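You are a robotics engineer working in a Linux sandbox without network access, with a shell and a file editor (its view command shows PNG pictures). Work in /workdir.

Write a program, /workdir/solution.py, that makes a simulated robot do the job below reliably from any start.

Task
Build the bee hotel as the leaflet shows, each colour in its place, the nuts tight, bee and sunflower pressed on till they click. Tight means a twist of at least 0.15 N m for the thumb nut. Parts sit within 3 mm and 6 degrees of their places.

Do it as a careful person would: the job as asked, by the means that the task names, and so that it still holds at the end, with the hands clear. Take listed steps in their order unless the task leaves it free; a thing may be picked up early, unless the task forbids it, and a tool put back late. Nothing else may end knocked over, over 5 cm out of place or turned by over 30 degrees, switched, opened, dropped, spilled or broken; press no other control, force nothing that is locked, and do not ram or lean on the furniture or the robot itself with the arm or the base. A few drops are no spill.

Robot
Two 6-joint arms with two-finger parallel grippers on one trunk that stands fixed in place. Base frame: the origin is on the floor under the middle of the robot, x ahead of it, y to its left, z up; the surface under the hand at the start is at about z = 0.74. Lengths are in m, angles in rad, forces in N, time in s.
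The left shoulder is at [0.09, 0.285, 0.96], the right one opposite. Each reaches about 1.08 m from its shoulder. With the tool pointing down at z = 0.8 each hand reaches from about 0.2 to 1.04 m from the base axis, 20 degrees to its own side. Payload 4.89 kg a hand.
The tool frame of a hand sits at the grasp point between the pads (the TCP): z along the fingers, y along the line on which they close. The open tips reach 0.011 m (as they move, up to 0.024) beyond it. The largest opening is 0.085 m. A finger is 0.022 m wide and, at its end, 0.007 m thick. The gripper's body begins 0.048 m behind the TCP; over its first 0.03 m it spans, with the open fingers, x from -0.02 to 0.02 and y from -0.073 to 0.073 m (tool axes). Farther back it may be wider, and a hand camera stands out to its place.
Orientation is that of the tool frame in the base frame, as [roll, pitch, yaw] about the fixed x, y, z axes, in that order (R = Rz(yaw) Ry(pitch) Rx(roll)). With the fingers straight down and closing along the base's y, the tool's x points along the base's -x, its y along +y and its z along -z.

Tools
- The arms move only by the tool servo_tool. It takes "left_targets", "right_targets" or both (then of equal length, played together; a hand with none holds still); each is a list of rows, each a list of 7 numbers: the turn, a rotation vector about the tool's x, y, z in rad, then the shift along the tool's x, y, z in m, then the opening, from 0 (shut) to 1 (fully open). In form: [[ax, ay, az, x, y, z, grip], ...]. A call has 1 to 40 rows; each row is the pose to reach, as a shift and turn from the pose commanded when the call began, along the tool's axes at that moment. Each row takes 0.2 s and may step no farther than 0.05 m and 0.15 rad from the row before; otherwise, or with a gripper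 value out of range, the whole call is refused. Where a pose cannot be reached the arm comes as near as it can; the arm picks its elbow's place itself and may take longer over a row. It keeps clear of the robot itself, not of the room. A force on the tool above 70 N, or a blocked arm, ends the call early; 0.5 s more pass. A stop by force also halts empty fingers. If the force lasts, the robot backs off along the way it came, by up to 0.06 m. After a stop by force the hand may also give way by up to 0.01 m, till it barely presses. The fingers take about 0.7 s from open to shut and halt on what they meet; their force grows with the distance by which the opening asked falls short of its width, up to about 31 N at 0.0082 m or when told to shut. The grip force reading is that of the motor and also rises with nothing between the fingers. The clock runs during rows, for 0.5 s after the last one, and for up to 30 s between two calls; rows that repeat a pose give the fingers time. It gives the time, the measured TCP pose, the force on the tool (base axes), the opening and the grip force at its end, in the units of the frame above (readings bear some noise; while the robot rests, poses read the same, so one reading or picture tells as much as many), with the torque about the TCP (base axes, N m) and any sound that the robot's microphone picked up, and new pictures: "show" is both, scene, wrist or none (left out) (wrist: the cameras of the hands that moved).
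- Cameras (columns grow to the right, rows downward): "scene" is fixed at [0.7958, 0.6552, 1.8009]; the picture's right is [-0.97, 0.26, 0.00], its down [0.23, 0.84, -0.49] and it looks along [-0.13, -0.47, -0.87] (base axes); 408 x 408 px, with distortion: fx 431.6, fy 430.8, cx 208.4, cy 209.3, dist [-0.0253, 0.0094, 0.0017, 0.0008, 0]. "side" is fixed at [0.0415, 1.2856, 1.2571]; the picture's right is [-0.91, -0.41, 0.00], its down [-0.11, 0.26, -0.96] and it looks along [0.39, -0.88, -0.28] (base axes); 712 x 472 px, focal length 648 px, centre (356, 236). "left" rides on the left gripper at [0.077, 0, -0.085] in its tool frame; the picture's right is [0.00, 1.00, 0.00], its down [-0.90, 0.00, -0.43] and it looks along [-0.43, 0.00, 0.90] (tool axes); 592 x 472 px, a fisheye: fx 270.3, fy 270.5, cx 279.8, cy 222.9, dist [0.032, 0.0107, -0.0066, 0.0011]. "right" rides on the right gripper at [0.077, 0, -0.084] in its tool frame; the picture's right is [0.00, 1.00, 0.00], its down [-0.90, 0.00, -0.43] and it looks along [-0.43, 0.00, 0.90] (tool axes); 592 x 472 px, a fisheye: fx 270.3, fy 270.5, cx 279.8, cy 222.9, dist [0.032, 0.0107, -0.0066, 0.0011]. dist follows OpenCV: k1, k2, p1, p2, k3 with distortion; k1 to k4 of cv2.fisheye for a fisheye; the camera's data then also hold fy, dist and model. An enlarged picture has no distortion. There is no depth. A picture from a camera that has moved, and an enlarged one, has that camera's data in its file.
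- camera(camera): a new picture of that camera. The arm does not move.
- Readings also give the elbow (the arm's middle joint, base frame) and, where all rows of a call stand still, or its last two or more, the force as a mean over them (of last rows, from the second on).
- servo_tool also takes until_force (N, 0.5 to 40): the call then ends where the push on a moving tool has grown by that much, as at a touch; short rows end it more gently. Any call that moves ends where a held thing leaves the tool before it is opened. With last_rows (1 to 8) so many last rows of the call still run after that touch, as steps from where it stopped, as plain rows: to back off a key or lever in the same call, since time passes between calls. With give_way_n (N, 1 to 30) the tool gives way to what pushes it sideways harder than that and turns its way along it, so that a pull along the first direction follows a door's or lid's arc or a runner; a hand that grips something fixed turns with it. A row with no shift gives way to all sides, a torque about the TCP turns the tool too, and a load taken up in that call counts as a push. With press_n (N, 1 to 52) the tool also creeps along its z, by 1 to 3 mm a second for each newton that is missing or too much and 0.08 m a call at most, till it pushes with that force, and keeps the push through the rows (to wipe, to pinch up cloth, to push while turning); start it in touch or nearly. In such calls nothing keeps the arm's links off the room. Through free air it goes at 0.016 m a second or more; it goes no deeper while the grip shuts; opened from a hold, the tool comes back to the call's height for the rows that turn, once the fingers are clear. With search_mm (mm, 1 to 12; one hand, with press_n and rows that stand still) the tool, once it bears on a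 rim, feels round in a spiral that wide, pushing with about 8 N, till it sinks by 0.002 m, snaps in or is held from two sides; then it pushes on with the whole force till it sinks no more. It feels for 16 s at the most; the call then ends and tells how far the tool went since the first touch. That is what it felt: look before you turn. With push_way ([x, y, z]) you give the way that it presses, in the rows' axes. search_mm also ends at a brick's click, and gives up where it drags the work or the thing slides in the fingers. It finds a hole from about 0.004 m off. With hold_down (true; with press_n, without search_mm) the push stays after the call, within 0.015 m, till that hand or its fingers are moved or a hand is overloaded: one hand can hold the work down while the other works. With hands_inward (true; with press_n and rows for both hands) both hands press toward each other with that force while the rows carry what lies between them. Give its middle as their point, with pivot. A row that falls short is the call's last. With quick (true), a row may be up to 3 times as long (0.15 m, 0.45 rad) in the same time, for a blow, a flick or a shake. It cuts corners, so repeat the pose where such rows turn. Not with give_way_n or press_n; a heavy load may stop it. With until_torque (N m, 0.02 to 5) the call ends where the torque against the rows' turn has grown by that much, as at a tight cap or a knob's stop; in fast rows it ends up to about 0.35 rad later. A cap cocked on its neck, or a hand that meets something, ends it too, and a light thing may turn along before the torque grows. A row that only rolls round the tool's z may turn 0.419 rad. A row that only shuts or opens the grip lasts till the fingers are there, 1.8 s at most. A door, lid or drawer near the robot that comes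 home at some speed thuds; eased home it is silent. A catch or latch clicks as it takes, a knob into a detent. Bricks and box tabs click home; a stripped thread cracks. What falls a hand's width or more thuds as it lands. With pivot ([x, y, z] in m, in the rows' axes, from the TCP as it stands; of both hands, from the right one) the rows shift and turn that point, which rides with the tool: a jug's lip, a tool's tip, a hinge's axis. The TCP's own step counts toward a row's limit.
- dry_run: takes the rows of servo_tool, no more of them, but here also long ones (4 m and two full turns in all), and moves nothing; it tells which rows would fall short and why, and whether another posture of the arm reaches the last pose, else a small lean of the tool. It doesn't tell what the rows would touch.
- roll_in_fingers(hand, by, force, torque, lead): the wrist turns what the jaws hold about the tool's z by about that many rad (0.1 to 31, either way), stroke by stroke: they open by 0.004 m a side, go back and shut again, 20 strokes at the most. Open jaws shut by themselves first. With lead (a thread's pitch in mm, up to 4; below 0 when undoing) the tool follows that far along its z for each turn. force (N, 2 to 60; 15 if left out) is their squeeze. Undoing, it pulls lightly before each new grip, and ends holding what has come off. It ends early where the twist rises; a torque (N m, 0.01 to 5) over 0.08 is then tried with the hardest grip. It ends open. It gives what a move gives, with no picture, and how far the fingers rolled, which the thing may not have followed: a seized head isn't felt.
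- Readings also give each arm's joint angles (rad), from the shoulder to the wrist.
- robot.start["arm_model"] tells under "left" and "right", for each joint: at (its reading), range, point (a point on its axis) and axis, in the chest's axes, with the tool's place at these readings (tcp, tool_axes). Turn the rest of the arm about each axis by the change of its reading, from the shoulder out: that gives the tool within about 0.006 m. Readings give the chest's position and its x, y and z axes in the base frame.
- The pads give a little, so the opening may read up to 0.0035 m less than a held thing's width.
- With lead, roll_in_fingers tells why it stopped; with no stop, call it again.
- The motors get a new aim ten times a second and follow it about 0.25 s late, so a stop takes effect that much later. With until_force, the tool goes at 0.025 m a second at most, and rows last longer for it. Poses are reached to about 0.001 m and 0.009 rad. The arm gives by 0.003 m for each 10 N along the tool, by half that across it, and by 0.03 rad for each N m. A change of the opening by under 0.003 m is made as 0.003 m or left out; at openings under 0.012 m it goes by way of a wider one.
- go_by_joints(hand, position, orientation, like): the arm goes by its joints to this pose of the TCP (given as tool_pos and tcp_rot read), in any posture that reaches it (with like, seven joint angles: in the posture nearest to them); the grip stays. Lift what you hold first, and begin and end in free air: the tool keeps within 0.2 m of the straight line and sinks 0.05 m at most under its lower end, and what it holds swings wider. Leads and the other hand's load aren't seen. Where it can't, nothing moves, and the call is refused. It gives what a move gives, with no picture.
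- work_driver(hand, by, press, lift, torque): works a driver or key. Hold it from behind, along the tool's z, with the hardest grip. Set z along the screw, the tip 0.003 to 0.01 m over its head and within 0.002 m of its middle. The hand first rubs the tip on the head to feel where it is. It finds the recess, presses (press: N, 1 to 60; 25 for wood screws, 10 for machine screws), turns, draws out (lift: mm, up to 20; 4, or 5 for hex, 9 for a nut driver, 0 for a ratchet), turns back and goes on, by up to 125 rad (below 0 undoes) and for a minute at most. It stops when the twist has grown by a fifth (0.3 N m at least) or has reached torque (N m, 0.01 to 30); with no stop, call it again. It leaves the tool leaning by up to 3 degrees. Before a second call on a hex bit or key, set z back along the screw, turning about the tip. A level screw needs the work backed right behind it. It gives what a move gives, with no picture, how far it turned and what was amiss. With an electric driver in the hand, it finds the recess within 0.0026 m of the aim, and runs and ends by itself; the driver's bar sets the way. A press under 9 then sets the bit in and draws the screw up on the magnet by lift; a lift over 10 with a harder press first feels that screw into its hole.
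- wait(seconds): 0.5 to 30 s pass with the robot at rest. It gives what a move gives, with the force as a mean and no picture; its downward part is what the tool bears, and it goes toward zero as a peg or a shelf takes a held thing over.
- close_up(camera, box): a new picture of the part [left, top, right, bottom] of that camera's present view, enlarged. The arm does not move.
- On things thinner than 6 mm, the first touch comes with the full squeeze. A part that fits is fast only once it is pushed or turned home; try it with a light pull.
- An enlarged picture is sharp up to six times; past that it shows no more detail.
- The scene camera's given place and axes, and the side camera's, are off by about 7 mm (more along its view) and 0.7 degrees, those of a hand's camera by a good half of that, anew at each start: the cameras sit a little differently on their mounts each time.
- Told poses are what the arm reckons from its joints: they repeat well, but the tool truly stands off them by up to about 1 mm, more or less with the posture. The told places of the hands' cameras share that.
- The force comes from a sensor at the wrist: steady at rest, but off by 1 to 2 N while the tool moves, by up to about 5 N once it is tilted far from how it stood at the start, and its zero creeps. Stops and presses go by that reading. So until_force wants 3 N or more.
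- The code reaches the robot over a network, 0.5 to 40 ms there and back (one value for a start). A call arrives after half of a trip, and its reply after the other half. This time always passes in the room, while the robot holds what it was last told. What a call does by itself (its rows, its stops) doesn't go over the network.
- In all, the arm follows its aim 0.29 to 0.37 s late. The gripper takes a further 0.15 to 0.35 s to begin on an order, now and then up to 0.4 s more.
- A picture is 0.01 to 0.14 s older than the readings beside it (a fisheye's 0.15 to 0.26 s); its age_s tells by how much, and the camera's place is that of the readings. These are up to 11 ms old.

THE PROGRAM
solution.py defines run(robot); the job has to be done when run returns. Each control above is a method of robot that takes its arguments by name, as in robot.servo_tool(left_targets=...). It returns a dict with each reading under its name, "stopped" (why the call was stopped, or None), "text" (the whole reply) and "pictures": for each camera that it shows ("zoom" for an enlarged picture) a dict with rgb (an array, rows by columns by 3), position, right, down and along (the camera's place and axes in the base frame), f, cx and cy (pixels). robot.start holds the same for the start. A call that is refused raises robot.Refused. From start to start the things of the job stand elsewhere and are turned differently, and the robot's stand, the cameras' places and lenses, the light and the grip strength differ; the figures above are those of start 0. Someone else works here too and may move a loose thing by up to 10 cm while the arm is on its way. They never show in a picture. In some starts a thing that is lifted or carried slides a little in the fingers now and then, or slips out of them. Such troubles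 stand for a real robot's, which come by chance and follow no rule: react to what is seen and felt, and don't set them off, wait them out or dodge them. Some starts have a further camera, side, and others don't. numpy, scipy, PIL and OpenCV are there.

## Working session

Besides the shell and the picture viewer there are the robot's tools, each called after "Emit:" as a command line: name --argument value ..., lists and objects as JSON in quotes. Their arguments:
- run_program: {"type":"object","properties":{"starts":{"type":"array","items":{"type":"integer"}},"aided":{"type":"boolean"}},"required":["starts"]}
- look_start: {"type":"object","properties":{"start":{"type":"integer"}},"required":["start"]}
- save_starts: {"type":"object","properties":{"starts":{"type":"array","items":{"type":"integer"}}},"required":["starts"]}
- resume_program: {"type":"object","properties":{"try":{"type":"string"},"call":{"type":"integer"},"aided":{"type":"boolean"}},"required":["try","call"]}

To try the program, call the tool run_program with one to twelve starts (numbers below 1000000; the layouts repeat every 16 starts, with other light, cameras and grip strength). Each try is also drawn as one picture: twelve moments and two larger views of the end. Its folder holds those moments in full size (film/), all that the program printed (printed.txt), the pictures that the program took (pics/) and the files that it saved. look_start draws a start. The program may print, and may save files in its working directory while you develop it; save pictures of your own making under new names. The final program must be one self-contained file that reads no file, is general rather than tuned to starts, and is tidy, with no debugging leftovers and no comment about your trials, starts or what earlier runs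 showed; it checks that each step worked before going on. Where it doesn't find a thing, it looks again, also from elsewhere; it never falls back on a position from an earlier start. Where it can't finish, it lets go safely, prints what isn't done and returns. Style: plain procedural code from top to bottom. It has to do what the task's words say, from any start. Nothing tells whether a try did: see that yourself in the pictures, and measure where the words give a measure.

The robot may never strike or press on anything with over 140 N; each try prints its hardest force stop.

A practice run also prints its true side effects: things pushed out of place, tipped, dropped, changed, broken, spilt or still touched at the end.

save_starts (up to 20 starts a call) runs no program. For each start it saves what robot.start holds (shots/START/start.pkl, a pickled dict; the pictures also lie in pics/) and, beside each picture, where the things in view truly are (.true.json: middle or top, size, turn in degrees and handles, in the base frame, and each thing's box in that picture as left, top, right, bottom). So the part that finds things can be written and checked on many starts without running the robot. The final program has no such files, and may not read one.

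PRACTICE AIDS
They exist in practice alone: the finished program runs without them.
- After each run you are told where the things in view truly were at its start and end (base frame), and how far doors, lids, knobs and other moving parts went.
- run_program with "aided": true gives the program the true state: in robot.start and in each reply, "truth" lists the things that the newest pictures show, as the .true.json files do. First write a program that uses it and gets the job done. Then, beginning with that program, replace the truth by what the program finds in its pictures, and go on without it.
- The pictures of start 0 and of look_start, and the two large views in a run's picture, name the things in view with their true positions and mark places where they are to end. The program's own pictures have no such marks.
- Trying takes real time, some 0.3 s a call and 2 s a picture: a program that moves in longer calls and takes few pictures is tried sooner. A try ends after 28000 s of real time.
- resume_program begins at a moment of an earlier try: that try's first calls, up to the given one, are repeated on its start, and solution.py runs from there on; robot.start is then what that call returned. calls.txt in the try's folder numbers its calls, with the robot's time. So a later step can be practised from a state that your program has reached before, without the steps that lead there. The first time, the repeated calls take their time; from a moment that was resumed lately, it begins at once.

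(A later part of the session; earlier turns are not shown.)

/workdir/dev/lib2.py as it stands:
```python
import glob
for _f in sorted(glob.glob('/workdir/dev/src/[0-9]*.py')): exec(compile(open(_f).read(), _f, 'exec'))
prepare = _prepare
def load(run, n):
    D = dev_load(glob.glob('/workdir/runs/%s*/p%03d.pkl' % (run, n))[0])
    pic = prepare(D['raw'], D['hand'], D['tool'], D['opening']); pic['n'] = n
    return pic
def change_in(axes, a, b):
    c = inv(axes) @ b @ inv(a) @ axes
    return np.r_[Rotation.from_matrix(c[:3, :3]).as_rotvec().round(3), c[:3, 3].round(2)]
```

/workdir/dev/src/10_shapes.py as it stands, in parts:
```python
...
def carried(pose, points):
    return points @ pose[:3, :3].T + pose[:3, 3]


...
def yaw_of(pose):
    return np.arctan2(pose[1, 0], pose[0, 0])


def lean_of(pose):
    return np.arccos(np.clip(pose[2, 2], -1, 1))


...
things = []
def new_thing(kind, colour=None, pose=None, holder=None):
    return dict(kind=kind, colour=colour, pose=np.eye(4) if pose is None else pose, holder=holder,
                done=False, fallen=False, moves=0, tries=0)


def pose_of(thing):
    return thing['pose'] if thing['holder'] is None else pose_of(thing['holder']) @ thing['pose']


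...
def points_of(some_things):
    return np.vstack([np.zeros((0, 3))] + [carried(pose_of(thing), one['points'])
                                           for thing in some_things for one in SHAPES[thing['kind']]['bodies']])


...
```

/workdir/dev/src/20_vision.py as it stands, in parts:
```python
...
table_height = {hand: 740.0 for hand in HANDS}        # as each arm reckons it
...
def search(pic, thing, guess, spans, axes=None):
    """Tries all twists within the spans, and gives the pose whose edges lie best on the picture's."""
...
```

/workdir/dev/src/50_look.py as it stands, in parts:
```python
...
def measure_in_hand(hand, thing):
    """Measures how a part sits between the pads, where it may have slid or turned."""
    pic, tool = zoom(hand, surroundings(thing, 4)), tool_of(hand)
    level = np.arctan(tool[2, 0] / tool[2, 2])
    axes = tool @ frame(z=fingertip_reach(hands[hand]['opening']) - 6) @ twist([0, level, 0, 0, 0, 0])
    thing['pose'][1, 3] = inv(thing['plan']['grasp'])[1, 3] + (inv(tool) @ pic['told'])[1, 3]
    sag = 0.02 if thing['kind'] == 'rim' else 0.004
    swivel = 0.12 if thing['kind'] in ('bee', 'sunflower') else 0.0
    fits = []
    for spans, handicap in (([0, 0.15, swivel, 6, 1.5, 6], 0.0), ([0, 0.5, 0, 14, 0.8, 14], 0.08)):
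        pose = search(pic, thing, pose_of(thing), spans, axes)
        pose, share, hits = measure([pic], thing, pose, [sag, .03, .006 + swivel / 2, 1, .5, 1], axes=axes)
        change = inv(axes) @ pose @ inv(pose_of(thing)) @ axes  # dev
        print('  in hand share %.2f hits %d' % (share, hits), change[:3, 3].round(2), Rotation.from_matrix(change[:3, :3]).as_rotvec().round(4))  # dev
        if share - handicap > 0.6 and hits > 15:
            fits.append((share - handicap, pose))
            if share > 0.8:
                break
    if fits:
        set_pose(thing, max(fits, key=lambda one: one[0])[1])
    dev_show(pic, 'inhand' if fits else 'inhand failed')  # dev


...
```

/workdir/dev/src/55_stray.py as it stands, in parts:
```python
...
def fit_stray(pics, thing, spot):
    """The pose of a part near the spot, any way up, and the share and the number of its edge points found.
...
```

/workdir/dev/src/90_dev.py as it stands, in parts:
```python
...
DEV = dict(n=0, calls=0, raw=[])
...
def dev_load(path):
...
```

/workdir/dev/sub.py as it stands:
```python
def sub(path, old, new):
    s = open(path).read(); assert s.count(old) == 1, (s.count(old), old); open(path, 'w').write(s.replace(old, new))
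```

View /workdir/pics/b54.png

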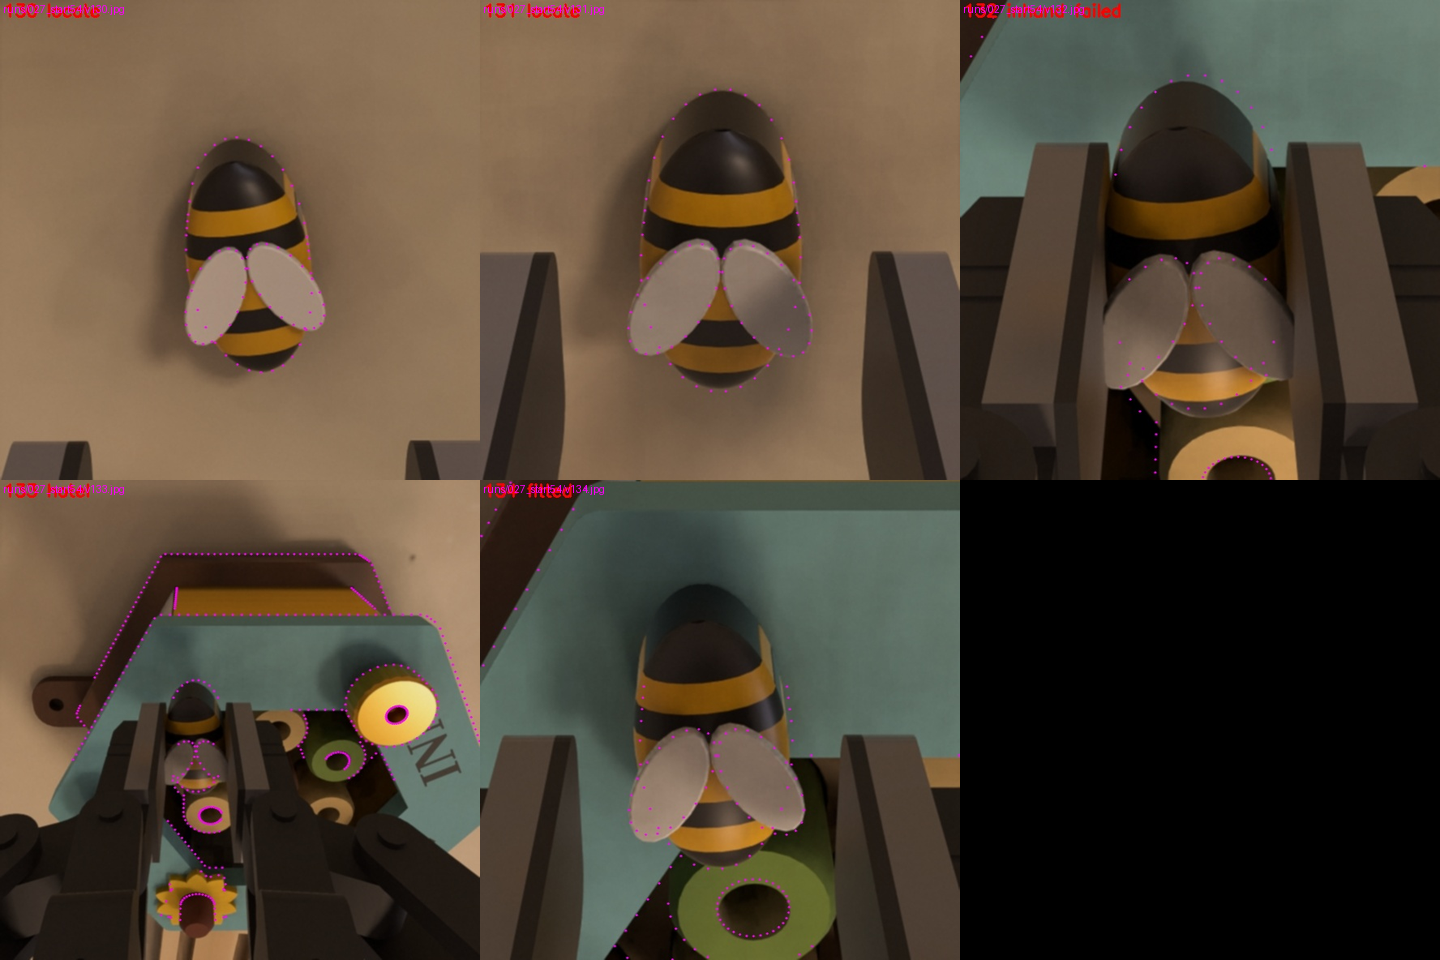

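```bash
cd /workdir; python3 - <<'EOF'
import sys; sys.path.insert(0,'dev')
from sub import sub
p='dev/src/50_look.py'
sub(p,"""    for spans, handicap in (([0, 0.15, swivel, 6, 1.5, 6], 0.0), ([0, 0.5, 0, 14, 0.8, 14], 0.08)):
        pose = search(pic, thing, pose_of(thing), spans, axes)
""","""    for pitch, slide, handicap in ((0.0, 3, 0.0), (0.15, 6, 0.04), (0.5, 14, 0.08)):
        pose = search(pic, thing, pose_of(thing), [0, pitch, swivel * (slide < 14), slide, 1.5, slide], axes)
""")
sub(p,"            if share > 0.8:\n","            if share > 0.85:\n")
sub(p,"swivel = 0.12 if","swivel = 0.15 if")
EOF
(time python3 dev/reg.py "in hand" '02[4567]' 'bee|sunflower|rim|nut' > /tmp/g_a.txt 2>&1 & time python3 dev/reg.py "in hand" '02[47]' 'cane|slat' > /tmp/g_b.txt 2>&1; wait); grep -E "bee" /tmp/g_a.txt | cut -c1-260 | sed 's/in hand share//g'; echo; grep -vE "bee" /tmp/g_a.txt /tmp/g_b.txt -h| grep -E "share.*share|share 0\.[0-7]" | sed 's/in hand share//g'| cut -c1-260; wc -l /tmp/g_[ab].txt
```

```text
024_start41 148 bee old 0.92 |    0.90 hits 46 [-0.59 -0.24  1.72] [ 0.0002 -0.0309  0.0049]
024_start43 141 bee old 0.96 |    0.96 hits 53 [2.16 0.19 0.36] [-0.0005 -0.0115  0.0136]
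024_start46 151 bee old 0.98 |    0.94 hits 48 [-0.71  0.09  1.35] [-0.0011 -0.0263  0.0066]
024_start47 142 bee old 0.96 |    0.96 hits 49 [-0.29 -0.19  0.21] [-0.0008  0.0217  0.0028]
024_start49 135 bee old 0.98 |    0.98 hits 55 [ 0.03 -0.09  0.21] [-0.0006 -0.0074  0.0028]
024_start51 171 bee old 0.93 |    0.89 hits 49 [-0.11 -0.75  1.31] [ 0.0002 -0.0319 -0.005 ]
024_start53 148 bee old 0.85 |    0.85 hits 44 [-0.81 -0.23  1.17] [-0.0001 -0.0283 -0.0015]    0.85 hits 44 [-0.81 -0.23  1.17] [-0.0001 -0.0283 -0.0015]    0.85 hits 44 [-0.81 -0.23  1.17] [-0.0001 -0.0283 -0.0015]
024_start53 151 bee old 0.93 |    0.96 hits 54 [0.11 0.03 0.44] [ 0.0006 -0.0102  0.0122]
025_start2 93 bee old 0.87 |    0.87 hits 41 [-0.62 -0.18  2.46] [ 0.0002 -0.0137  0.0095]
025_start2 149 bee old 0.87 |    0.91 hits 41 [-1.   -0.05  3.31] [ 0.0001 -0.0227 -0.0161]
025_start2 174 bee old 0.95 |    1.00 hits 58 [-0.77  0.38  1.26] [ 0.0005 -0.0037 -0.0076]
025_start5 74 bee old 0.98 |    1.00 hits 44 [-0.34 -0.09  1.93] [ 0.0001 -0.0354 -0.0147]
025_start5 81 bee old 0.95 |    0.77 hits 47 [-1.78 -0.61 -0.07] [-0.0002  0.004  -0.0081]    0.93 hits 57 [-1.34 -0.78  0.24] [-0.0006 -0.0682 -0.0026]
025_start7 149 bee old 0.98 |    0.98 hits 43 [0.36 0.27 2.3 ] [-0.0001 -0.0354 -0.0059]
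025_start7 156 bee old 0.90 |    0.98 hits 57 [-0.77 -0.09  1.25] [ 0.0005  0.0147 -0.0365]
026_start0 121 bee old 0.80 |    0.84 hits 41 [-0.27 -0.69  0.56] [-0.      0.002  -0.0167]    0.84 hits 41 [-0.27 -0.69  0.56] [-0.      0.002  -0.0167]    0.84 hits 41 [-0.27 -0.69  0.56] [-0.      0.002  -0.0167]
026_start12 100 bee old 0.94 |    0.92 hits 45 [-0.6   0.69  0.51] [-0.0009  0.0059  0.0209]
026_start3 99 bee old 0.85 |    0.87 hits 33 [ 1.19 -0.01  0.14] [0.0004 0.016  0.0158]
026_start3 106 bee old 0.78 |    0.85 hits 40 [-2.01 -1.33 -1.  ] [0.0026 0.0462 0.1638]
026_start3 139 bee old 0.97 |    1.00 hits 38 [ 2.22 -0.02  0.76] [ 0.0002 -0.0267 -0.0076]
026_start3 146 bee old 0.96 |    0.96 hits 45 [-0.13  0.63 -0.58] [ 0.0003  0.0161 -0.0001]
026_start7 89 bee old 0.96 |    0.96 hits 46 [-0.92  0.55  1.2 ] [-0.0004  0.0241  0.0406]
027_start54 132 bee old 0.70 |    0.88 hits 45 [-0.42 -0.32 -0.48] [-0.0018 -0.0194 -0.0786]
027_start55 139 bee old 0.92 |    0.77 hits 41 [-1.35 -0.11  0.81] [ 0.0003 -0.0245  0.0029]    0.92 hits 47 [-0.98  0.01 -0.11] [ 0.0014  0.0316 -0.0033]
027_start56 155 bee old 0.94 |    0.84 hits 42 [-0.67 -0.02  0.98] [ 0.     -0.0315 -0.0246]    0.96 hits 48 [-0.39  0.01  0.06] [-0.0001  0.0322 -0.0248]
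027_start57 132 bee old 0.87 |    0.87 hits 48 [-0.51  0.44  1.5 ] [-0.0002 -0.0352 -0.0037]
027_start58 159 bee old 0.94 |    0.94 hits 49 [ 0.11 -0.    0.1 ] [-0.001   0.024   0.0056]
027_start59 194 bee old 0.95 |    0.96 hits 49 [-1.53 -0.09  0.47] [ 0.0002 -0.0068 -0.0065]
027_start61 235 bee old 0.76 |    0.76 hits 38 [-0.98  0.06  0.26] [-0.0001 -0.0037  0.0029]    0.76 hits 38 [-0.98  0.06  0.26] [-0.0001 -0.0037  0.0029]    0.76 hits 38 [-0.98  0.06  0.26] [-0.0001 -0.0037  0.0029]

024_start45 156 nut old 1.00 |    0.85 hits 61 [-0.94 -0.36  0.68] [-0.0009  0.0245  0.0023]    0.89 hits 64 [-0.94 -0.34  0.63] [-0.001   0.0366  0.0025]
024_start45 170 nut old 0.86 |    0.80 hits 57 [-0.28 -0.03 -1.81] [-0.0003  0.0518 -0.0002]    0.90 hits 64 [-0.65 -0.03 -1.5 ] [0.    0.081 0.   ]
024_start45 238 nut old 0.71 |    0.67 hits 35 [-1.52  0.01 -2.14] [-0.0001 -0.0088  0.    ]    0.71 hits 37 [-3.86  0.01  0.26] [-0.0001 -0.1218 -0.    ]    0.84 hits 46 [-9.84 -0.01  7.02] [ 0.     -0.2789  0.    ]
024_start45 240 nut old 0.75 |    0.73 hits 38 [ 0.65 -0.25 -0.59] [0.     0.0107 0.0001]    0.73 hits 40 [-3.8  -0.22  6.22] [-0.0001 -0.1534  0.0002]    0.86 hits 44 [  7.65  -0.18 -11.82] [-0.0002  0.24   -0.0001]
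024_start45 282 nut old 0.70 |    0.65 hits 34 [-1.95  0.03 -2.34] [-0.0001 -0.0049 -0.    ]    0.65 hits 34 [-1.95  0.03 -2.34] [-0.0001 -0.0049 -0.    ]    0.70 hits 39 [-8.8   0.01  5.38] [ 0.0002 -0.2375  0.    ]
024_start49 97 rim old 0.80 |    0.85 hits 153 [ 0.24 -0.15 -0.2 ] [ 0.0025 -0.0014 -0.0003]    0.85 hits 153 [ 0.24 -0.15 -0.2 ] [ 0.0025 -0.0014 -0.0003]    0.85 hits 153 [ 0.24 -0.15 -0.2 ] [ 0.0025 -0.0014 -0.0003]
025_start0 108 sunflower old 0.73 |    0.84 hits 58 [-2.51 -0.08 -0.59] [-0.0003 -0.0169  0.0246]    0.83 hits 57 [-2.69 -0.08 -0.92] [ 0.0001 -0.0199  0.0242]    0.83 hits 57 [-2.69 -0.08 -0.92] [ 0.0001 -0.0199  0.0242]
025_start2 142 sunflower old 0.73 |    0.72 hits 68 [-0.56  0.19  1.35] [ 0.0006 -0.0081 -0.0065]    0.72 hits 68 [-0.56  0.19  1.35] [ 0.0006 -0.0081 -0.0065]    0.72 hits 68 [-0.56  0.19  1.35] [ 0.0006 -0.0081 -0.0065]
026_start0 54 nut old 1.00 |    0.84 hits 51 [ 0.6  -0.08 -0.15] [-0.0003  0.009   0.    ]    1.00 hits 60 [ 1.08 -0.04 -0.15] [-0.0006 -0.0528 -0.    ]
026_start0 88 sunflower old 0.68 |    0.78 hits 61 [1.69 0.83 0.29] [-0.0035  0.0187 -0.0668]    0.78 hits 61 [1.85 0.84 0.28] [-0.0035  0.0178 -0.0659]    0.78 hits 61 [0.77 0.87 0.3 ] [-0.0021  0.0366 -0.0573]
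026_start0 154 nut old 1.00 |    0.83 hits 50 [ 1.26  0.07 -0.06] [-0.0001 -0.0038 -0.    ]    1.00 hits 60 [ 1.84  0.13 -0.06] [-0.0004 -0.0684 -0.0001]
026_start7 153 sunflower old 0.72 |    0.72 hits 68 [-0.67  0.22  0.49] [ 0.0002 -0.0103  0.0086]    0.73 hits 69 [-0.79  0.14  0.14] [-0.0001  0.0223  0.0109]    0.73 hits 69 [-0.79  0.14  0.14] [-0.0001  0.0223  0.0109]
027_start61 152 nut old 0.70 |    0.37 hits 23 [3.43 0.14 2.84] [-0.0006  0.0164  0.0007]    0.59 hits 39 [-5.28  1.04 -5.44] [-0.0003 -0.0766  0.0002]    0.75 hits 48 [-0.95  1.55 -7.66] [ 0.0013 -0.4309 -0.0005]
024_start43 59 cane old 0.80 |    0.70 hits 58 [-0.96 -0.57 -0.19] [ 0.0048  0.0075 -0.0004]    0.77 hits 64 [ 2.78 -0.7  -1.53] [ 0.0045 -0.0528  0.0004]    0.75 hits 63 [ 6.53 -0.86 -1.56] [ 0.0031 -0.1354  0.0009]
027_start56 93 slat old 0.89 |    0.76 hits 16 [-0.04  0.22  2.56] [ 0.0002 -0.0125  0.0012]    1.00 hits 27 [0.19 0.21 5.84] [-0.0011  0.0279  0.0014]
027_start59 79 cane old 0.88 |    0.82 hits 69 [ 1.17  0.1  -0.71] [-0.0023 -0.0195  0.0001]    0.93 hits 78 [ 3.58  0.19 -1.34] [-0.0012 -0.0608 -0.0001]
  164 /tmp/g_a.txt
  219 /tmp/g_b.txt
  383 total
real	1m9.395s
user	0m54.965s
sys	0m1.177s

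real	1m34.404s
user	1m54.012s
sys	0m4.233s
```

```bash
cd /workdir; python3 - <<'EOF'
import sys; sys.path.insert(0,'dev')
from sub import sub
p='dev/src/50_look.py'
sub(p,"((0.0, 3, 0.0), (0.15, 6, 0.04), (0.5, 14, 0.08))","((0.15, 6, 0.0), (0.0, 3, 0.0), (0.5, 14, 0.08))")
EOF
(python3 dev/reg.py "in hand" '02[47]' 'bee' > /tmp/g_a.txt 2>&1 ;  cut -c1-260 /tmp/g_a.txt | sed 's/in hand share//g') & (time python3 dev/reg2.py '02[67]' . > /tmp/r2.txt 2>&1); wait; cat /tmp/r2.txt | cut -c1-200
```

```text
024_start41 148 bee old 0.92 |    0.92 hits 47 [-0.07 -0.25  0.66] [0.0006 0.0162 0.0003]
024_start43 141 bee old 0.96 |    0.96 hits 53 [2.14 0.19 0.37] [-0.0007 -0.0052  0.0131]
024_start46 151 bee old 0.98 |    0.98 hits 49 [-0.35  0.07  0.37] [-0.0013  0.0325  0.0118]
024_start47 142 bee old 0.96 |    0.96 hits 49 [-0.2  -0.17  0.08] [-0.0004  0.0312  0.004 ]
024_start49 135 bee old 0.98 |    0.98 hits 55 [-0.02 -0.09  0.38] [-0.0005 -0.0074  0.0021]
024_start51 171 bee old 0.93 |    0.93 hits 51 [ 0.21 -0.74  0.45] [ 0.0001  0.0199 -0.0052]
024_start53 148 bee old 0.85 |    0.85 hits 44 [-0.81 -0.23  1.17] [-0.0001 -0.0283 -0.0015]    0.85 hits 44 [-0.81 -0.23  1.17] [-0.0001 -0.0283 -0.0015]    0.85 hits 44 [-0.81 -0.23  1.17] [-0.0001 -0.0283 -0.0015]
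024_start53 151 bee old 0.93 |    0.96 hits 54 [0.11 0.03 0.44] [ 0.0006 -0.0102  0.0122]
027_start54 132 bee old 0.70 |    0.72 hits 36 [-0.62 -0.2   0.17] [-0.0004 -0.069  -0.0926]    0.88 hits 45 [-0.42 -0.32 -0.48] [-0.0018 -0.0194 -0.0786]
027_start55 139 bee old 0.92 |    0.92 hits 47 [-0.98  0.01 -0.11] [ 0.0014  0.0316 -0.0033]
027_start56 155 bee old 0.94 |    0.96 hits 48 [-0.39  0.01  0.06] [-0.0001  0.0322 -0.0248]
027_start57 132 bee old 0.87 |    0.93 hits 51 [-0.26  0.45  0.76] [-0.0005  0.0119  0.0003]
027_start58 159 bee old 0.94 |    0.96 hits 49 [ 0.37  0.   -0.22] [-0.0012  0.0316  0.0052]
027_start59 194 bee old 0.95 |    0.96 hits 49 [-1.53 -0.09  0.47] [ 0.0002 -0.0068 -0.0065]
027_start61 235 bee old 0.76 |    0.76 hits 38 [-0.98  0.06  0.26] [-0.0001 -0.0037  0.0029]    0.76 hits 38 [-0.98  0.06  0.26] [-0.0001 -0.0037  0.0029]    0.76 hits 38 [-0.98  0.06  0.26] [-0.0001 -0.0037  0.0029]
Still running in the background as job /tmp/bash_jobs.1000/0f744e4a49dc (pid 4899).
```

```bash
cd /workdir; cut -c1-200 /tmp/r2.txt
```

```text
start0 45 nut 0.88 -> 0.91 402 [501.7 250.5   7.6] moved 0.0 lean 3.14 good 10/36 9.5s
start0 52 nut 0.89 -> 0.96 378 [514.7 250.4  13.2] moved 0.0 lean 1.58 good 8/38 8.8s
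start0 59 nut 0.95 -> 0.99 345 [511.1 250.4   6.8] moved 0.0 lean 0.01 good 2/36 8.2s
start0 81 sunflower 0.87 -> 0.89 424 [ 462.2 -259.     8.7] moved 0.0 lean 2.44 good 8/43 13.1s
start0 86 bee 0.93 -> 0.93 373 [ 453.3 -170.8    6.7] moved 0.0 lean 0.01 good 6/36 9.3s
start0 93 sunflower 0.90 -> 0.93 417 [ 438.5 -289.5    7. ] moved 0.0 lean 0.00 good 10/36 12.1s
start0 114 sunflower 0.93 -> 0.96 422 [ 316.8 -335.2    7.1] moved 0.1 lean 0.00 good 10/36 11.3s
start0 119 bee 0.70 -> 0.72 282 [ 442.5 -185.6    7.8] moved 0.7 lean 1.47 good 5/36 9.8s
start0 126 bee 0.91 -> 0.92 361 [ 463.2 -204.9    6.6] moved 0.1 lean 0.02 good 5/36 8.8s
start0 145 nut 0.87 -> 0.90 398 [443.7 266.3   7.6] moved 0.1 lean 3.14 good 6/36 10.2s
start0 152 nut 0.91 -> 0.96 379 [514.  250.4  13.2] moved 0.0 lean 1.58 good 8/36 10.0s
start0 159 nut 0.97 -> 0.99 346 [513.1 249.5   7.1] moved 0.0 lean 0.01 good 2/36 7.6s
start0 179 rim 0.69 -> 0.84 1374 [ 469.8 -420.2    7.3] moved 0.1 lean 0.00 good 6/42 10.9s
start12 45 nut 0.96 -> 0.97 335 [ 507.7 -163.2    7. ] moved 0.0 lean 0.03 good 2/36 7.4s
start12 67 sunflower 0.90 -> 0.94 423 [474.7 260.4   7.2] moved 0.1 lean 0.00 good 12/36 9.9s
start12 72 bee 0.93 -> 0.94 372 [510.6 245.1   6.8] moved 0.0 lean 0.02 good 5/36 11.5s
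start12 93 sunflower 0.92 -> 0.95 428 [ 496.7 -297.6    7.2] moved 0.0 lean 0.00 good 10/36 13.1s
start12 98 bee 0.84 -> 0.86 322 [462.1 261.7   8.8] moved 0.0 lean 1.59 good 3/36 10.4s
start12 105 bee 0.92 -> 0.92 366 [479.1 220.6   6.7] moved 0.0 lean 0.01 good 5/36 7.9s
start12 124 nut 0.89 -> 0.90 397 [ 554.  -147.9    7.6] moved 0.0 lean 3.12 good 8/36 9.7s
start12 131 nut 0.93 -> 0.97 385 [ 552.8 -200.6   12.7] moved 0.0 lean 1.55 good 6/36 9.8s
start12 138 nut 0.98 -> 0.98 337 [ 553.4 -150.5    6.8] moved 0.1 lean 0.03 good 4/36 11.9s
start3 45 nut 0.95 -> 0.97 391 [ 590.4 -253.9   14.3] moved 0.1 lean 1.58 good 8/36 11.3s
start3 52 nut 0.95 -> 0.97 333 [ 527.6 -249.4    8.1] moved 0.1 lean 0.04 good 4/36 6.9s
start3 74 sunflower 0.94 -> 0.95 426 [500.3 296.6   7.4] moved 0.0 lean 0.01 good 8/36 7.4s
start3 79 bee 0.92 -> 0.96 296 [447.7 316.8   8.5] moved 0.1 lean 3.13 good 7/40 6.0s
start3 97 bee 0.92 -> 0.96 294 [487.9 407.    8.3] moved 0.0 lean 3.14 good 9/36 8.1s
start3 104 bee 0.66 -> 0.69 271 [455.6 131.    8.1] moved 0.1 lean 1.52 good 9/36 7.2s
start3 111 bee 0.92 -> 0.94 371 [451.4 133.5   7. ] moved 0.1 lean 0.01 good 6/36 10.4s
start3 132 sunflower 0.91 -> 0.93 421 [494.9 292.8   7.6] moved 0.0 lean 0.00 good 6/36 9.2s
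start3 137 bee 0.90 -> 0.92 283 [500.3 247.2   7.9] moved 0.0 lean 3.11 good 5/36 6.1s
start3 144 bee 0.84 -> 0.85 317 [456.6 124.4   8.7] moved 0.1 lean 1.57 good 2/36 6.6s
start3 151 bee 0.91 -> 0.92 365 [453.  131.5   7. ] moved 0.0 lean 0.02 good 5/36 10.0s
start3 170 nut 0.87 -> 0.88 389 [ 539.8 -225.3    8.5] moved 0.0 lean 3.12 good 12/36 10.3s
start3 177 nut 0.95 -> 0.96 379 [ 530.1 -253.3   13.7] moved 0.0 lean 1.58 good 6/36 10.5s
start3 184 nut 0.94 -> 0.94 324 [ 530.  -251.     8.1] moved 0.1 lean 0.05 good 2/36 11.5s
start3 203 rim 0.15 -> 0.94 1496 [ 396.3 -414.7    8.7] moved 63.0 lean 0.00 good 6/39 12.5s
start3 208 rim 0.08 -> 0.17 226 [ 425.9 -418.9   17.2] moved 59.7 lean 2.94 good 21/45 15.2s
start7 45 nut 0.90 -> 0.92 403 [643.8 147.6   7.4] moved 0.1 lean 3.13 good 10/36 11.5s
start7 52 nut 0.98 -> 0.98 391 [604.5 149.6  12.6] moved 0.0 lean 1.57 good 14/36 10.7s
start7 59 nut 0.99 -> 0.99 347 [627.7 125.3   6.7] moved 0.0 lean 0.01 good 6/36 9.4s
start7 82 sunflower 0.94 -> 0.96 435 [ 573.8 -180.9    7.4] moved 0.1 lean 0.00 good 10/36 10.8s
start7 87 bee 0.87 -> 0.88 329 [639.8 -94.5   8.8] moved 0.0 lean 1.57 good 3/36 8.8s
start7 94 bee 0.94 -> 0.95 376 [502.  152.3   6.9] moved 0.0 lean 0.01 good 6/36 8.0s
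start7 115 sunflower 0.62 -> 0.95 404 [ 668.8 -126.5    8. ] moved 12.9 lean 3.14 good 14/64 15.5s
start7 120 bee 0.94 -> 0.94 378 [ 647.1 -194.3    7.1] moved 0.0 lean 0.02 good 4/36 10.0s
start7 139 sunflower 0.93 -> 0.94 400 [ 668.9 -126.5    8. ] moved 0.1 lean 3.14 good 12/63 18.0s
start7 144 nut 0.99 -> 0.99 397 [652.  148.3  13.3] moved 0.0 lean 1.57 good 8/36 7.0s
start7 151 nut 0.99 -> 0.98 344 [603.7 150.1   6.8] moved 0.0 lean 0.02 good 4/36 7.0s
start7 158 sunflower 0.68 -> 0.95 407 [ 512.6 -190.8    7.8] moved 12.7 lean 3.13 good 10/58 13.0s
start7 178 rim 0.29 -> 0.91 1434 [ 498.7 -427.6    7.8] moved 71.1 lean 0.00 good 4/38 11.4s
start7 183 rim 0.20 -> 0.26 342 [ 524.1 -412.1   27.6] moved 56.7 lean 3.03 good 22/51 11.2s
start7 188 sunflower 0.93 -> 0.95 412 [ 512.6 -190.7    7.9] moved 0.0 lean 3.13 good 12/62 15.7s
start7 206 rim 0.28 -> 0.90 1423 [ 498.6 -427.7    7.9] moved 75.4 lean 0.00 good 6/37 9.9s
start7 211 rim 0.19 -> 0.27 368 [ 524.7 -412.3   23.4] moved 54.5 lean 2.85 good 20/52 13.2s
start7 216 sunflower 0.93 -> 0.94 427 [ 466.9 -181.5    7.6] moved 0.0 lean 0.00 good 14/36 8.5s
start56 147 sunflower 0.92 -> 0.94 423 [ 770.1 -347.2    7.2] moved 0.0 lean 0.00 good 12/36 11.1s
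start58 156 bee 0.94 -> 0.94 374 [541.7   9.9   6.9] moved 0.1 lean 0.01 good 6/36 11.6s
start59 66 green cane 0.98 -> 0.98 518 [670.2  35.5  27. ] moved 0.1 lean 0.00 good 16/40 11.4s
start59 136 rim 0.76 -> 0.92 1328 [ 753.7 -168.8   84.2] moved 6.0 lean 2.98 good 13/70 19.1s
start59 143 rim 0.71 -> 0.86 1414 [579.6 149.1   7.4] moved 0.0 lean 0.00 good 6/36 9.4s
start60 110 rim 0.58 -> 0.86 1410 [ 831.  -562.9    7.7] moved 0.1 lean 0.00 good 7/40 12.5s
start60 129 rim 0.58 -> 0.87 1435 [ 830.9 -562.8    7.6] moved 0.1 lean 0.00 good 6/40 15.1s
start60 148 rim 0.55 -> 0.85 1391 [ 830.9 -562.9    7.6] moved 0.1 lean 0.00 good 6/38 14.9s
start60 167 rim 0.57 -> 0.85 1249 [ 830.8 -562.9    1.5] moved 6.1 lean 3.14 good 6/39 14.5s
start60 186 rim 0.58 -> 0.89 1456 [ 830.9 -562.9    7.7] moved 0.1 lean 0.00 good 7/40 13.3s
start60 205 rim 0.56 -> 0.87 1429 [ 830.9 -562.9    7.7] moved 0.2 lean 0.01 good 6/40 12.9s
start60 224 rim 0.57 -> 0.88 1453 [ 830.9 -563.     7.6] moved 0.1 lean 0.00 good 6/42 12.6s
start60 243 rim 0.60 -> 0.88 1440 [ 830.8 -562.8    7.5] moved 0.1 lean 0.00 good 6/40 14.9s
start60 262 rim 0.57 -> 0.88 1450 [ 830.9 -562.9    7.6] moved 0.1 lean 0.00 good 6/40 14.8s
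start61 143 nut 0.70 -> 0.67 311 [607.8 142.8   4.8] moved 0.1 lean 3.13 good 8/36 10.1s
start61 150 nut 0.58 -> 0.64 283 [589.5 168.1   9.6] moved 4.0 lean 1.56 good 7/36 8.5s
start61 174 nut 0.50 -> 0.71 278 [593.2 173.8   4. ] moved 2.1 lean 0.02 good 8/36 9.9s
start61 179 nut 0.32 -> 0.35 156 [604.1 184.   18.2] moved 0.0 lean 1.20 good 17/72 16.1s
start61 184 nut 0.24 -> 0.24 120 [586.8 181.9  25. ] moved 0.1 lean 1.60 good 39/72 12.1s
start61 204 nut 0.93 -> 0.99 347 [590.8 172.8   5. ] moved 0.1 lean 0.02 good 2/36 6.7s
```

```bash
cd /workdir; cat dev/src/55_stray.py
```

```text
# ---------------------------------------------------------------- finding a part that has gone astray

def colours_of(thing):
    """A thing's colours, the most telling one first."""
    return {'rim': ['teal'], 'nut': ['yellow', 'glare'], 'sunflower': ['yellow', 'brown'],
            'bee': ['yellow', 'black', 'white'], 'board': ['brown'], 'rack': ['wood'],
            }.get(thing['kind'], [thing['colour']])


def stray_share(pic, thing, colours):
    """For each pixel over the table, how far it has one of the colours with no known thing to account for that."""
    pieces = [(carried(pose_of(other), one['points']),
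               other['kind'] != 'leaflet' and colours_of(other)[0] not in colours)
              for other in resting_things() if other is not thing for one in SHAPES[other['kind']]['bodies']]
    table_top = carried(first('table')['pose'], along(at_height(oblong(-392, 392, -642, 642), 0), 20)[0])
    telling = cv2.fillPoly(np.zeros_like(pic['clear']), [project(pic, table_top).round().astype(np.int32)], 1.0)
    for points, unlike in sorted(pieces, key=lambda piece: piece[0][:, 2].max()):
        cv2.fillConvexPoly(telling, cv2.convexHull(project(pic, points).round().astype(np.int32)), float(unlike))
    share = sum(share_of(pic, colour) for colour in colours).clip(0, 1)
    return share * cv2.erode(telling, np.ones((9, 9))) * pic['clear']


def stray_spots(pics, thing):
    """Up to three points at which the survey shows a part's colour unaccounted for, the likeliest first."""
    x0, x1, y0, y1 = table_area()
    xs, ys, zs = np.arange(x0 - 15, x1 + 15, 3), np.arange(y0 - 15, y1 + 15, 3), (8, 28, 52, 80)
    shares = [stray_share(pic, thing, colours_of(thing)[:1]) for pic in pics]
    blur = extent_of(thing)[1] / 6
    maps = np.array([gaussian_filter(plan_view(pics, shares, z, xs, ys), blur, mode='constant') for z in zs])
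    spots = []
    while len(spots) < 3 and maps.max() > 0.04:
        k, i, j = np.unravel_index(maps.argmax(), maps.shape)
        spots.append(np.array([xs[i], ys[j], table_height['left'] + zs[k]]))
        print('  stray', name_of(thing), spots[-1].round(), round(maps.max(), 2))  # dev
        maps *= np.hypot(xs[:, None] - xs[i], ys - ys[j]) > 14 * blur
    return spots


def climb(misfits, starts, steps):
    """Improves each of the starts by itself, in random steps that get smaller."""
    chance, best, values = np.random.default_rng(0), starts.copy(), misfits(starts)
    for size in np.geomspace(1, 0.1, 100):
        tried = best + size * np.array(steps) * chance.standard_normal(best.shape)
        new = misfits(tried)
        best[new < values], values = tried[new < values], np.minimum(new, values)
    return best, values


def fit_stray(pics, thing, spot):
    """The pose of a part near the spot, any way up, and the share and the number of its edge points found.

    The first guesses are the poses that keep it best within its colours, and its places on the board."""
    middle, radius = extent_of(thing)
    points = points_of([new_thing(thing['kind'])]) - middle
    points = points[np.argsort(-norm(points, axis=1))[:len(points) * 2 // 3:len(points) // 120 + 1]]
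    shares = [stray_share(pic, thing, colours_of(thing)) for pic in pics]

    def colour_and_area(placed):
        """For each picture and each set of points: the share that lies within the colours, and a measure of area."""
        pixels = np.array([project(pic, placed.reshape(-1, 3)).reshape(-1, len(points), 2) for pic in pics])
        spread = pixels - pixels.mean(2, keepdims=True)
        return (np.array([sample(share, at).mean(1) for share, at in zip(shares, pixels)]),
                np.linalg.det(spread.swapaxes(2, 3) @ spread).clip(0) ** 0.5)

    def misfits(turns, shifts):
        placed = points @ turns.inv().as_matrix() + shifts[:, None] + spot
        colour, area = colour_and_area(placed)
        sunk = (table_height[pics[0]['hand']] - 2 - placed[..., 2]).clip(0).mean(1)
        return -(colour ** 4 * area).sum(0) / (1 + sunk)

    def height_of(pose):
        return carried(pose, points + middle)[:, 2].min() - table_height[pics[0]['hand']]

    guesses, reach = [], max(40, radius)
    for leans in ((0, 0.3), (0.3, 1.2), (1.2, 1.9)):
        bounds = [(0, 2 * np.pi), leans, (0, 2 * np.pi), (-reach, reach), (-reach, reach), (-45, 45)]
        best = differential_evolution(lambda x: misfits(Rotation.from_euler('ZXZ', x[:3].T), x[3:].T), bounds,
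                                      popsize=30, maxiter=150, tol=1e-3, seed=0, polish=False, vectorized=True,
                                      updating='deferred').x
        turns = Rotation.from_euler('ZXZ', best[:3]) * Rotation.create_group('O')
        starts = np.tile(np.c_[turns.as_rotvec(), np.tile(best[3:], (len(turns), 1))], (2, 1))
        unclimbed = np.r_[Rotation.from_euler('ZXZ', best[:3]).as_rotvec(), best[3:]]
        ends, values = climb(lambda x: misfits(Rotation.from_rotvec(x[:, :3]), x[:, 3:]), starts,
                             [5 / radius] * 3 + [2] * 3)
        poses = [twist([*x[:3], *spot + x[3:]]) @ frame(*-middle) for x in (unclimbed, *ends[values.argsort()])]
        other = next((pose for pose in poses[2:] if abs(pose[:3, 2] @ poses[1][:3, 2]) < 0.9), poses[2])
        guesses += [pose @ flip for pose in (*poses[:2], other) for flip in turned_over(thing)]
    guesses += [raised(guess, -height_of(guess)) for guess in guesses if height_of(guess) > 5]
    guesses += [first('board')['pose'] @ place for kind, colour, place in STEPS
                if (kind, colour) == (thing['kind'], thing['colour'])]
    fits = [measure(pics, thing, guess, [4 / radius] * 3 + [4] * 3, (5, 3, 2, 1.2, 0.8), guess @ frame(*middle))
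            for guess in guesses if colour_and_area(carried(guess, points + middle))[0].mean() > 0.15]
    fits = [(pose, share - 0.06 * max(0.0, -1.5 - height_of(pose)), hits) for pose, share, hits in fits]
    print('  shares', np.round([one[1] for one in fits], 2))  # dev
    DEV['guesses'], DEV['fits'] = guesses, fits  # dev
    return max(fits, key=lambda one: one[1] * min(one[2], 100), default=(None, 0.0, 0))


def examine(thing, spot):
    """Looks at a spot from several sides, tells whether the part is there, and notes how it lies."""
    hand = min(HANDS, key=lambda one: (len(load_of(hands[one])), norm(hands[one]['shoulder'] - spot)))
    radius = extent_of(thing)[1]
    thing['pose'] = np.eye(4)
    pics = []
    for view in spread_views(hand, spot, 5):
        travel(hand, view, FULL_OPENING)
        for stand in [] if pics else resting_things():
            if stand['kind'] in ('board', 'rack') and norm(middle_of(stand) - spot) < 130 + radius:
                with contextlib.suppress(Missing):
                    measure_stand(hand, stand)
        pics.append(zoom(hand, spot + at_height(oval(radius + 45), 0)))
    pose, share, hits = fit_stray(pics, thing, spot) if len(pics) > 1 else (None, 0.0, 0)
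    dev_examined(pics, thing, spot, pose, share, hits)  # dev
    if share < 0.55 or hits < 40:
        return False
    pose = min((pose @ flip for flip in same_ways_up(thing)), key=lean_of)
    thing['fallen'] = lean_of(pose) * radius > 3.5
    thing['pose'] = pose
    if not thing['fallen']:
        yaw = yaw_of(pose)
        thing['pose'] = frame(*middle_of(thing), yaw) @ frame(*-extent_of(thing)[0])
    return True
```

```bash
cd /workdir; python3 - <<'EOF'
import sys; sys.path.insert(0,'dev')
from sub import sub
p='dev/src/55_stray.py'
sub(p,"return carried(pose, points + middle)[:, 2].min() - table_height[pics[0]['hand']]","return points_of([new_thing(thing['kind'], pose=pose)])[:, 2].min() - table_height[pics[0]['hand']]")
EOF
grep -n "def points_of" -A8 dev/src/*.py; grep -n "def new_thing" -A5 dev/src/*.py; (python3 dev/reg2.py '027_start60' rim | cut -c1-200) & (python3 dev/reg2.py '027_start5' . | cut -c1-200;  python3 dev/reg2.py '026_start7' 'rim|sunfl' | cut -c1-200); wait
```

```text
dev/src/10_shapes.py:214:def points_of(some_things):
dev/src/10_shapes.py-215-    return np.vstack([np.zeros((0, 3))] + [carried(pose_of(thing), one['points'])
dev/src/10_shapes.py-216-                                           for thing in some_things for one in SHAPES[thing['kind']]['bodies']])
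dev/src/10_shapes.py-217-
dev/src/10_shapes.py-218-
dev/src/10_shapes.py-219-def extent_of(thing):
dev/src/10_shapes.py-220-    """A thing's middle, in its own frame, and how far it reaches from there."""
dev/src/10_shapes.py-221-    points = points_of([new_thing(thing['kind'])])
dev/src/10_shapes.py-222-    middle = (points.min(0) + points.max(0)) / 2
dev/src/10_shapes.py:201:def new_thing(kind, colour=None, pose=None, holder=None):
dev/src/10_shapes.py-202-    return dict(kind=kind, colour=colour, pose=np.eye(4) if pose is None else pose, holder=holder,
dev/src/10_shapes.py-203-                done=False, fallen=False, moves=0, tries=0)
dev/src/10_shapes.py-204-
dev/src/10_shapes.py-205-
dev/src/10_shapes.py-206-def pose_of(thing):
start56 147 sunflower 0.92 -> 0.94 423 [ 770.1 -347.2    7.2] moved 0.0 lean 0.00 good 12/36 8.7s
start58 156 bee 0.94 -> 0.94 374 [541.7   9.9   6.9] moved 0.1 lean 0.01 good 6/36 7.8s
start59 66 green cane 0.98 -> 0.98 518 [670.2  35.5  27. ] moved 0.1 lean 0.00 good 16/40 8.8s
start59 136 rim 0.76 -> 0.92 1328 [ 753.7 -168.8   84.2] moved 6.0 lean 2.98 good 13/65 14.7s
start59 143 rim 0.71 -> 0.86 1414 [579.6 149.1   7.4] moved 0.0 lean 0.00 good 2/36 11.1s
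start60 110 rim 0.58 -> 0.86 1410 [ 831.  -562.9    7.7] moved 0.1 lean 0.00 good 3/40 12.7s
start60 129 rim 0.58 -> 0.87 1435 [ 830.9 -562.8    7.6] moved 0.1 lean 0.00 good 2/40 10.6s
start60 148 rim 0.55 -> 0.85 1391 [ 830.9 -562.9    7.6] moved 0.1 lean 0.00 good 2/38 8.6s
start60 167 rim 0.57 -> 0.85 1399 [ 830.7 -562.9    7.5] moved 0.1 lean 0.00 good 2/38 9.0s
start60 186 rim 0.58 -> 0.89 1456 [ 830.9 -562.9    7.7] moved 0.1 lean 0.00 good 3/40 12.2s
start60 205 rim 0.56 -> 0.87 1429 [ 830.9 -562.9    7.7] moved 0.2 lean 0.01 good 2/38 11.0s
start60 224 rim 0.57 -> 0.88 1453 [ 830.9 -563.     7.6] moved 0.1 lean 0.00 good 2/40 11.0s
start60 243 rim 0.60 -> 0.88 1440 [ 830.8 -562.8    7.5] moved 0.1 lean 0.00 good 2/40 12.7s
start60 262 rim 0.57 -> 0.88 1450 [ 830.9 -562.9    7.6] moved 0.1 lean 0.00 good 2/40 11.3s
start7 82 sunflower 0.94 -> 0.96 435 [ 573.8 -180.9    7.4] moved 0.1 lean 0.00 good 10/36 9.8s
start7 115 sunflower 0.62 -> 0.95 404 [ 668.8 -126.5    8. ] moved 12.9 lean 3.14 good 14/64 13.0s
start7 139 sunflower 0.93 -> 0.94 400 [ 668.9 -126.5    8. ] moved 0.1 lean 3.14 good 12/62 11.9s
start7 158 sunflower 0.68 -> 0.95 407 [ 512.6 -190.8    7.8] moved 12.7 lean 3.13 good 12/58 10.4s
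start7 178 rim 0.29 -> 0.91 1434 [ 498.7 -427.6    7.8] moved 71.1 lean 0.00 good 2/36 11.5s
start7 183 rim 0.20 -> 0.26 342 [ 524.1 -412.1   27.6] moved 56.7 lean 3.03 good 21/50 10.4s
start7 188 sunflower 0.93 -> 0.95 412 [ 512.6 -190.7    7.9] moved 0.0 lean 3.13 good 12/62 10.5s
start7 206 rim 0.28 -> 0.90 1423 [ 498.6 -427.7    7.9] moved 75.4 lean 0.00 good 2/36 9.6s
start7 211 rim 0.19 -> 0.26 397 [ 524.2 -412.4   29. ] moved 54.2 lean 0.29 good 22/52 12.5s
start7 216 sunflower 0.93 -> 0.94 427 [ 466.9 -181.5    7.6] moved 0.0 lean 0.00 good 14/36 6.6s
```

```bash
cd /workdir; grep -n "def turned_over" -A12 dev/src/*.py;  grep -n "def same_ways_up" -A8 dev/src/*.py; cat > /tmp/t59.py <<'EOF'
import sys, re, time
exec(open('/workdir/dev/lib2.py').read())
print = lambda *a, **k: None
for f in sorted(glob.glob('/workdir/runs/027_start59/ex*.pkl')):
    E = pickle.load(open(f, 'rb')); run_ = f.split('/')[-2]
    if E['ns'][-1] not in (136,143): continue
    pics = []
    for n in E['ns']:
        D = dev_load('/workdir/runs/%s/p%03d.pkl' % (run_, n)); pic = prepare(D['raw'], D['hand'], D['tool'], D['opening']); pic['n'] = n; pics.append(pic)
    thing = things[E['at']]
    pose, share, hits = fit_stray(pics, thing, E['spot'])
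    for p,s,h in sorted(DEV['fits'], key=lambda x:-x[1])[:16]:
        builtins.print(E['ns'][-1], round(s,3), h, round(lean_of(p),2), round(np.degrees(yaw_of(p))), p[:3,3].round(1))
EOF
python3 /tmp/t59.py
```

```text
dev/src/10_shapes.py:230:def turned_over(thing):
dev/src/10_shapes.py-231-    """Poses, in a thing's own frame, that leave its middle in place: as it is, and half a turn about x, y and z."""
dev/src/10_shapes.py-232-    middle = frame(*extent_of(thing)[0])
dev/src/10_shapes.py-233-    return [middle @ twist([*np.pi * axis, 0, 0, 0]) @ inv(middle) for axis in np.eye(4)[:, 1:]]
dev/src/10_shapes.py-234-
dev/src/10_shapes.py-235-
dev/src/10_shapes.py-236-def same_ways_up(thing):
dev/src/10_shapes.py-237-    """Those of these poses in which a part can be fitted: canes and slats go in either way up."""
dev/src/10_shapes.py-238-    return turned_over(thing)[:3 if thing['kind'] in ('cane', 'slat') else 1:2]
dev/src/10_shapes.py-239-
dev/src/10_shapes.py-240-
dev/src/10_shapes.py-241-def load_of(holder):
dev/src/10_shapes.py-242-    return [thing for thing in things if thing['holder'] is holder]
dev/src/10_shapes.py:236:def same_ways_up(thing):
dev/src/10_shapes.py-237-    """Those of these poses in which a part can be fitted: canes and slats go in either way up."""
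dev/src/10_shapes.py-238-    return turned_over(thing)[:3 if thing['kind'] in ('cane', 'slat') else 1:2]
dev/src/10_shapes.py-239-
dev/src/10_shapes.py-240-
dev/src/10_shapes.py-241-def load_of(holder):
dev/src/10_shapes.py-242-    return [thing for thing in things if thing['holder'] is holder]
dev/src/10_shapes.py-243-
dev/src/10_shapes.py-244-
136 0.916 1328 2.98 -113 [ 753.9 -170.   831.2]
136 0.916 1327 2.98 -52 [ 753.9 -170.   831.2]
136 0.916 1327 2.98 -52 [ 753.9 -170.   831.2]
136 0.915 1326 2.98 128 [ 753.9 -170.   831.2]
136 0.915 1326 2.98 128 [ 753.9 -170.   831.2]
136 0.915 1326 2.98 128 [ 753.9 -170.   831.2]
136 0.915 1326 2.98 -52 [ 753.9 -170.   831.2]
136 0.915 1326 2.98 128 [ 753.9 -170.   831.2]
136 0.915 1326 2.98 -52 [ 753.9 -170.   831.2]
136 0.914 1484 0.16 -52 [ 753.6 -168.6  822.3]
136 0.914 1484 0.16 -52 [ 753.6 -168.6  822.3]
136 0.914 1483 0.16 68 [ 753.6 -168.6  822.3]
136 0.913 1323 2.98 67 [ 753.9 -170.   831.2]
136 0.828 1347 0.16 -113 [ 753.6 -168.6  822.3]
136 0.827 1345 0.16 128 [ 753.6 -168.6  822.3]
136 0.827 1345 0.16 128 [ 753.6 -168.6  822.3]
143 0.86 1414 0.0 45 [579.6 149.1 739.4]
143 0.86 1414 0.0 45 [579.6 149.1 739.4]
143 0.76 1251 0.0 -135 [579.6 149.1 739.4]
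143 0.76 1251 0.0 -135 [579.6 149.1 739.4]
143 0.557 1227 3.14 45 [579.6 149.1 748.4]
143 0.557 1227 3.14 45 [579.6 149.1 748.4]
143 0.552 1229 3.14 -135 [579.6 149.1 748.4]
143 0.552 1229 3.14 -135 [579.6 149.1 748.4]
143 0.323 474 3.05 167 [577.7 149.8 756.1]
143 0.319 524 0.07 167 [577.7 151.1 746. ]
143 0.317 520 0.07 -13 [577.6 151.3 746.2]
143 0.234 383 0.21 106 [584.3 157.6 758.8]
143 0.226 370 0.22 -74 [584.4 157.7 758.9]
143 0.214 478 3.05 -13 [577.7 149.8 756.1]
143 0.17 247 2.89 108 [580.6 155.3 771. ]
143 0.163 237 2.88 -72 [580.8 155.1 771.1]
```

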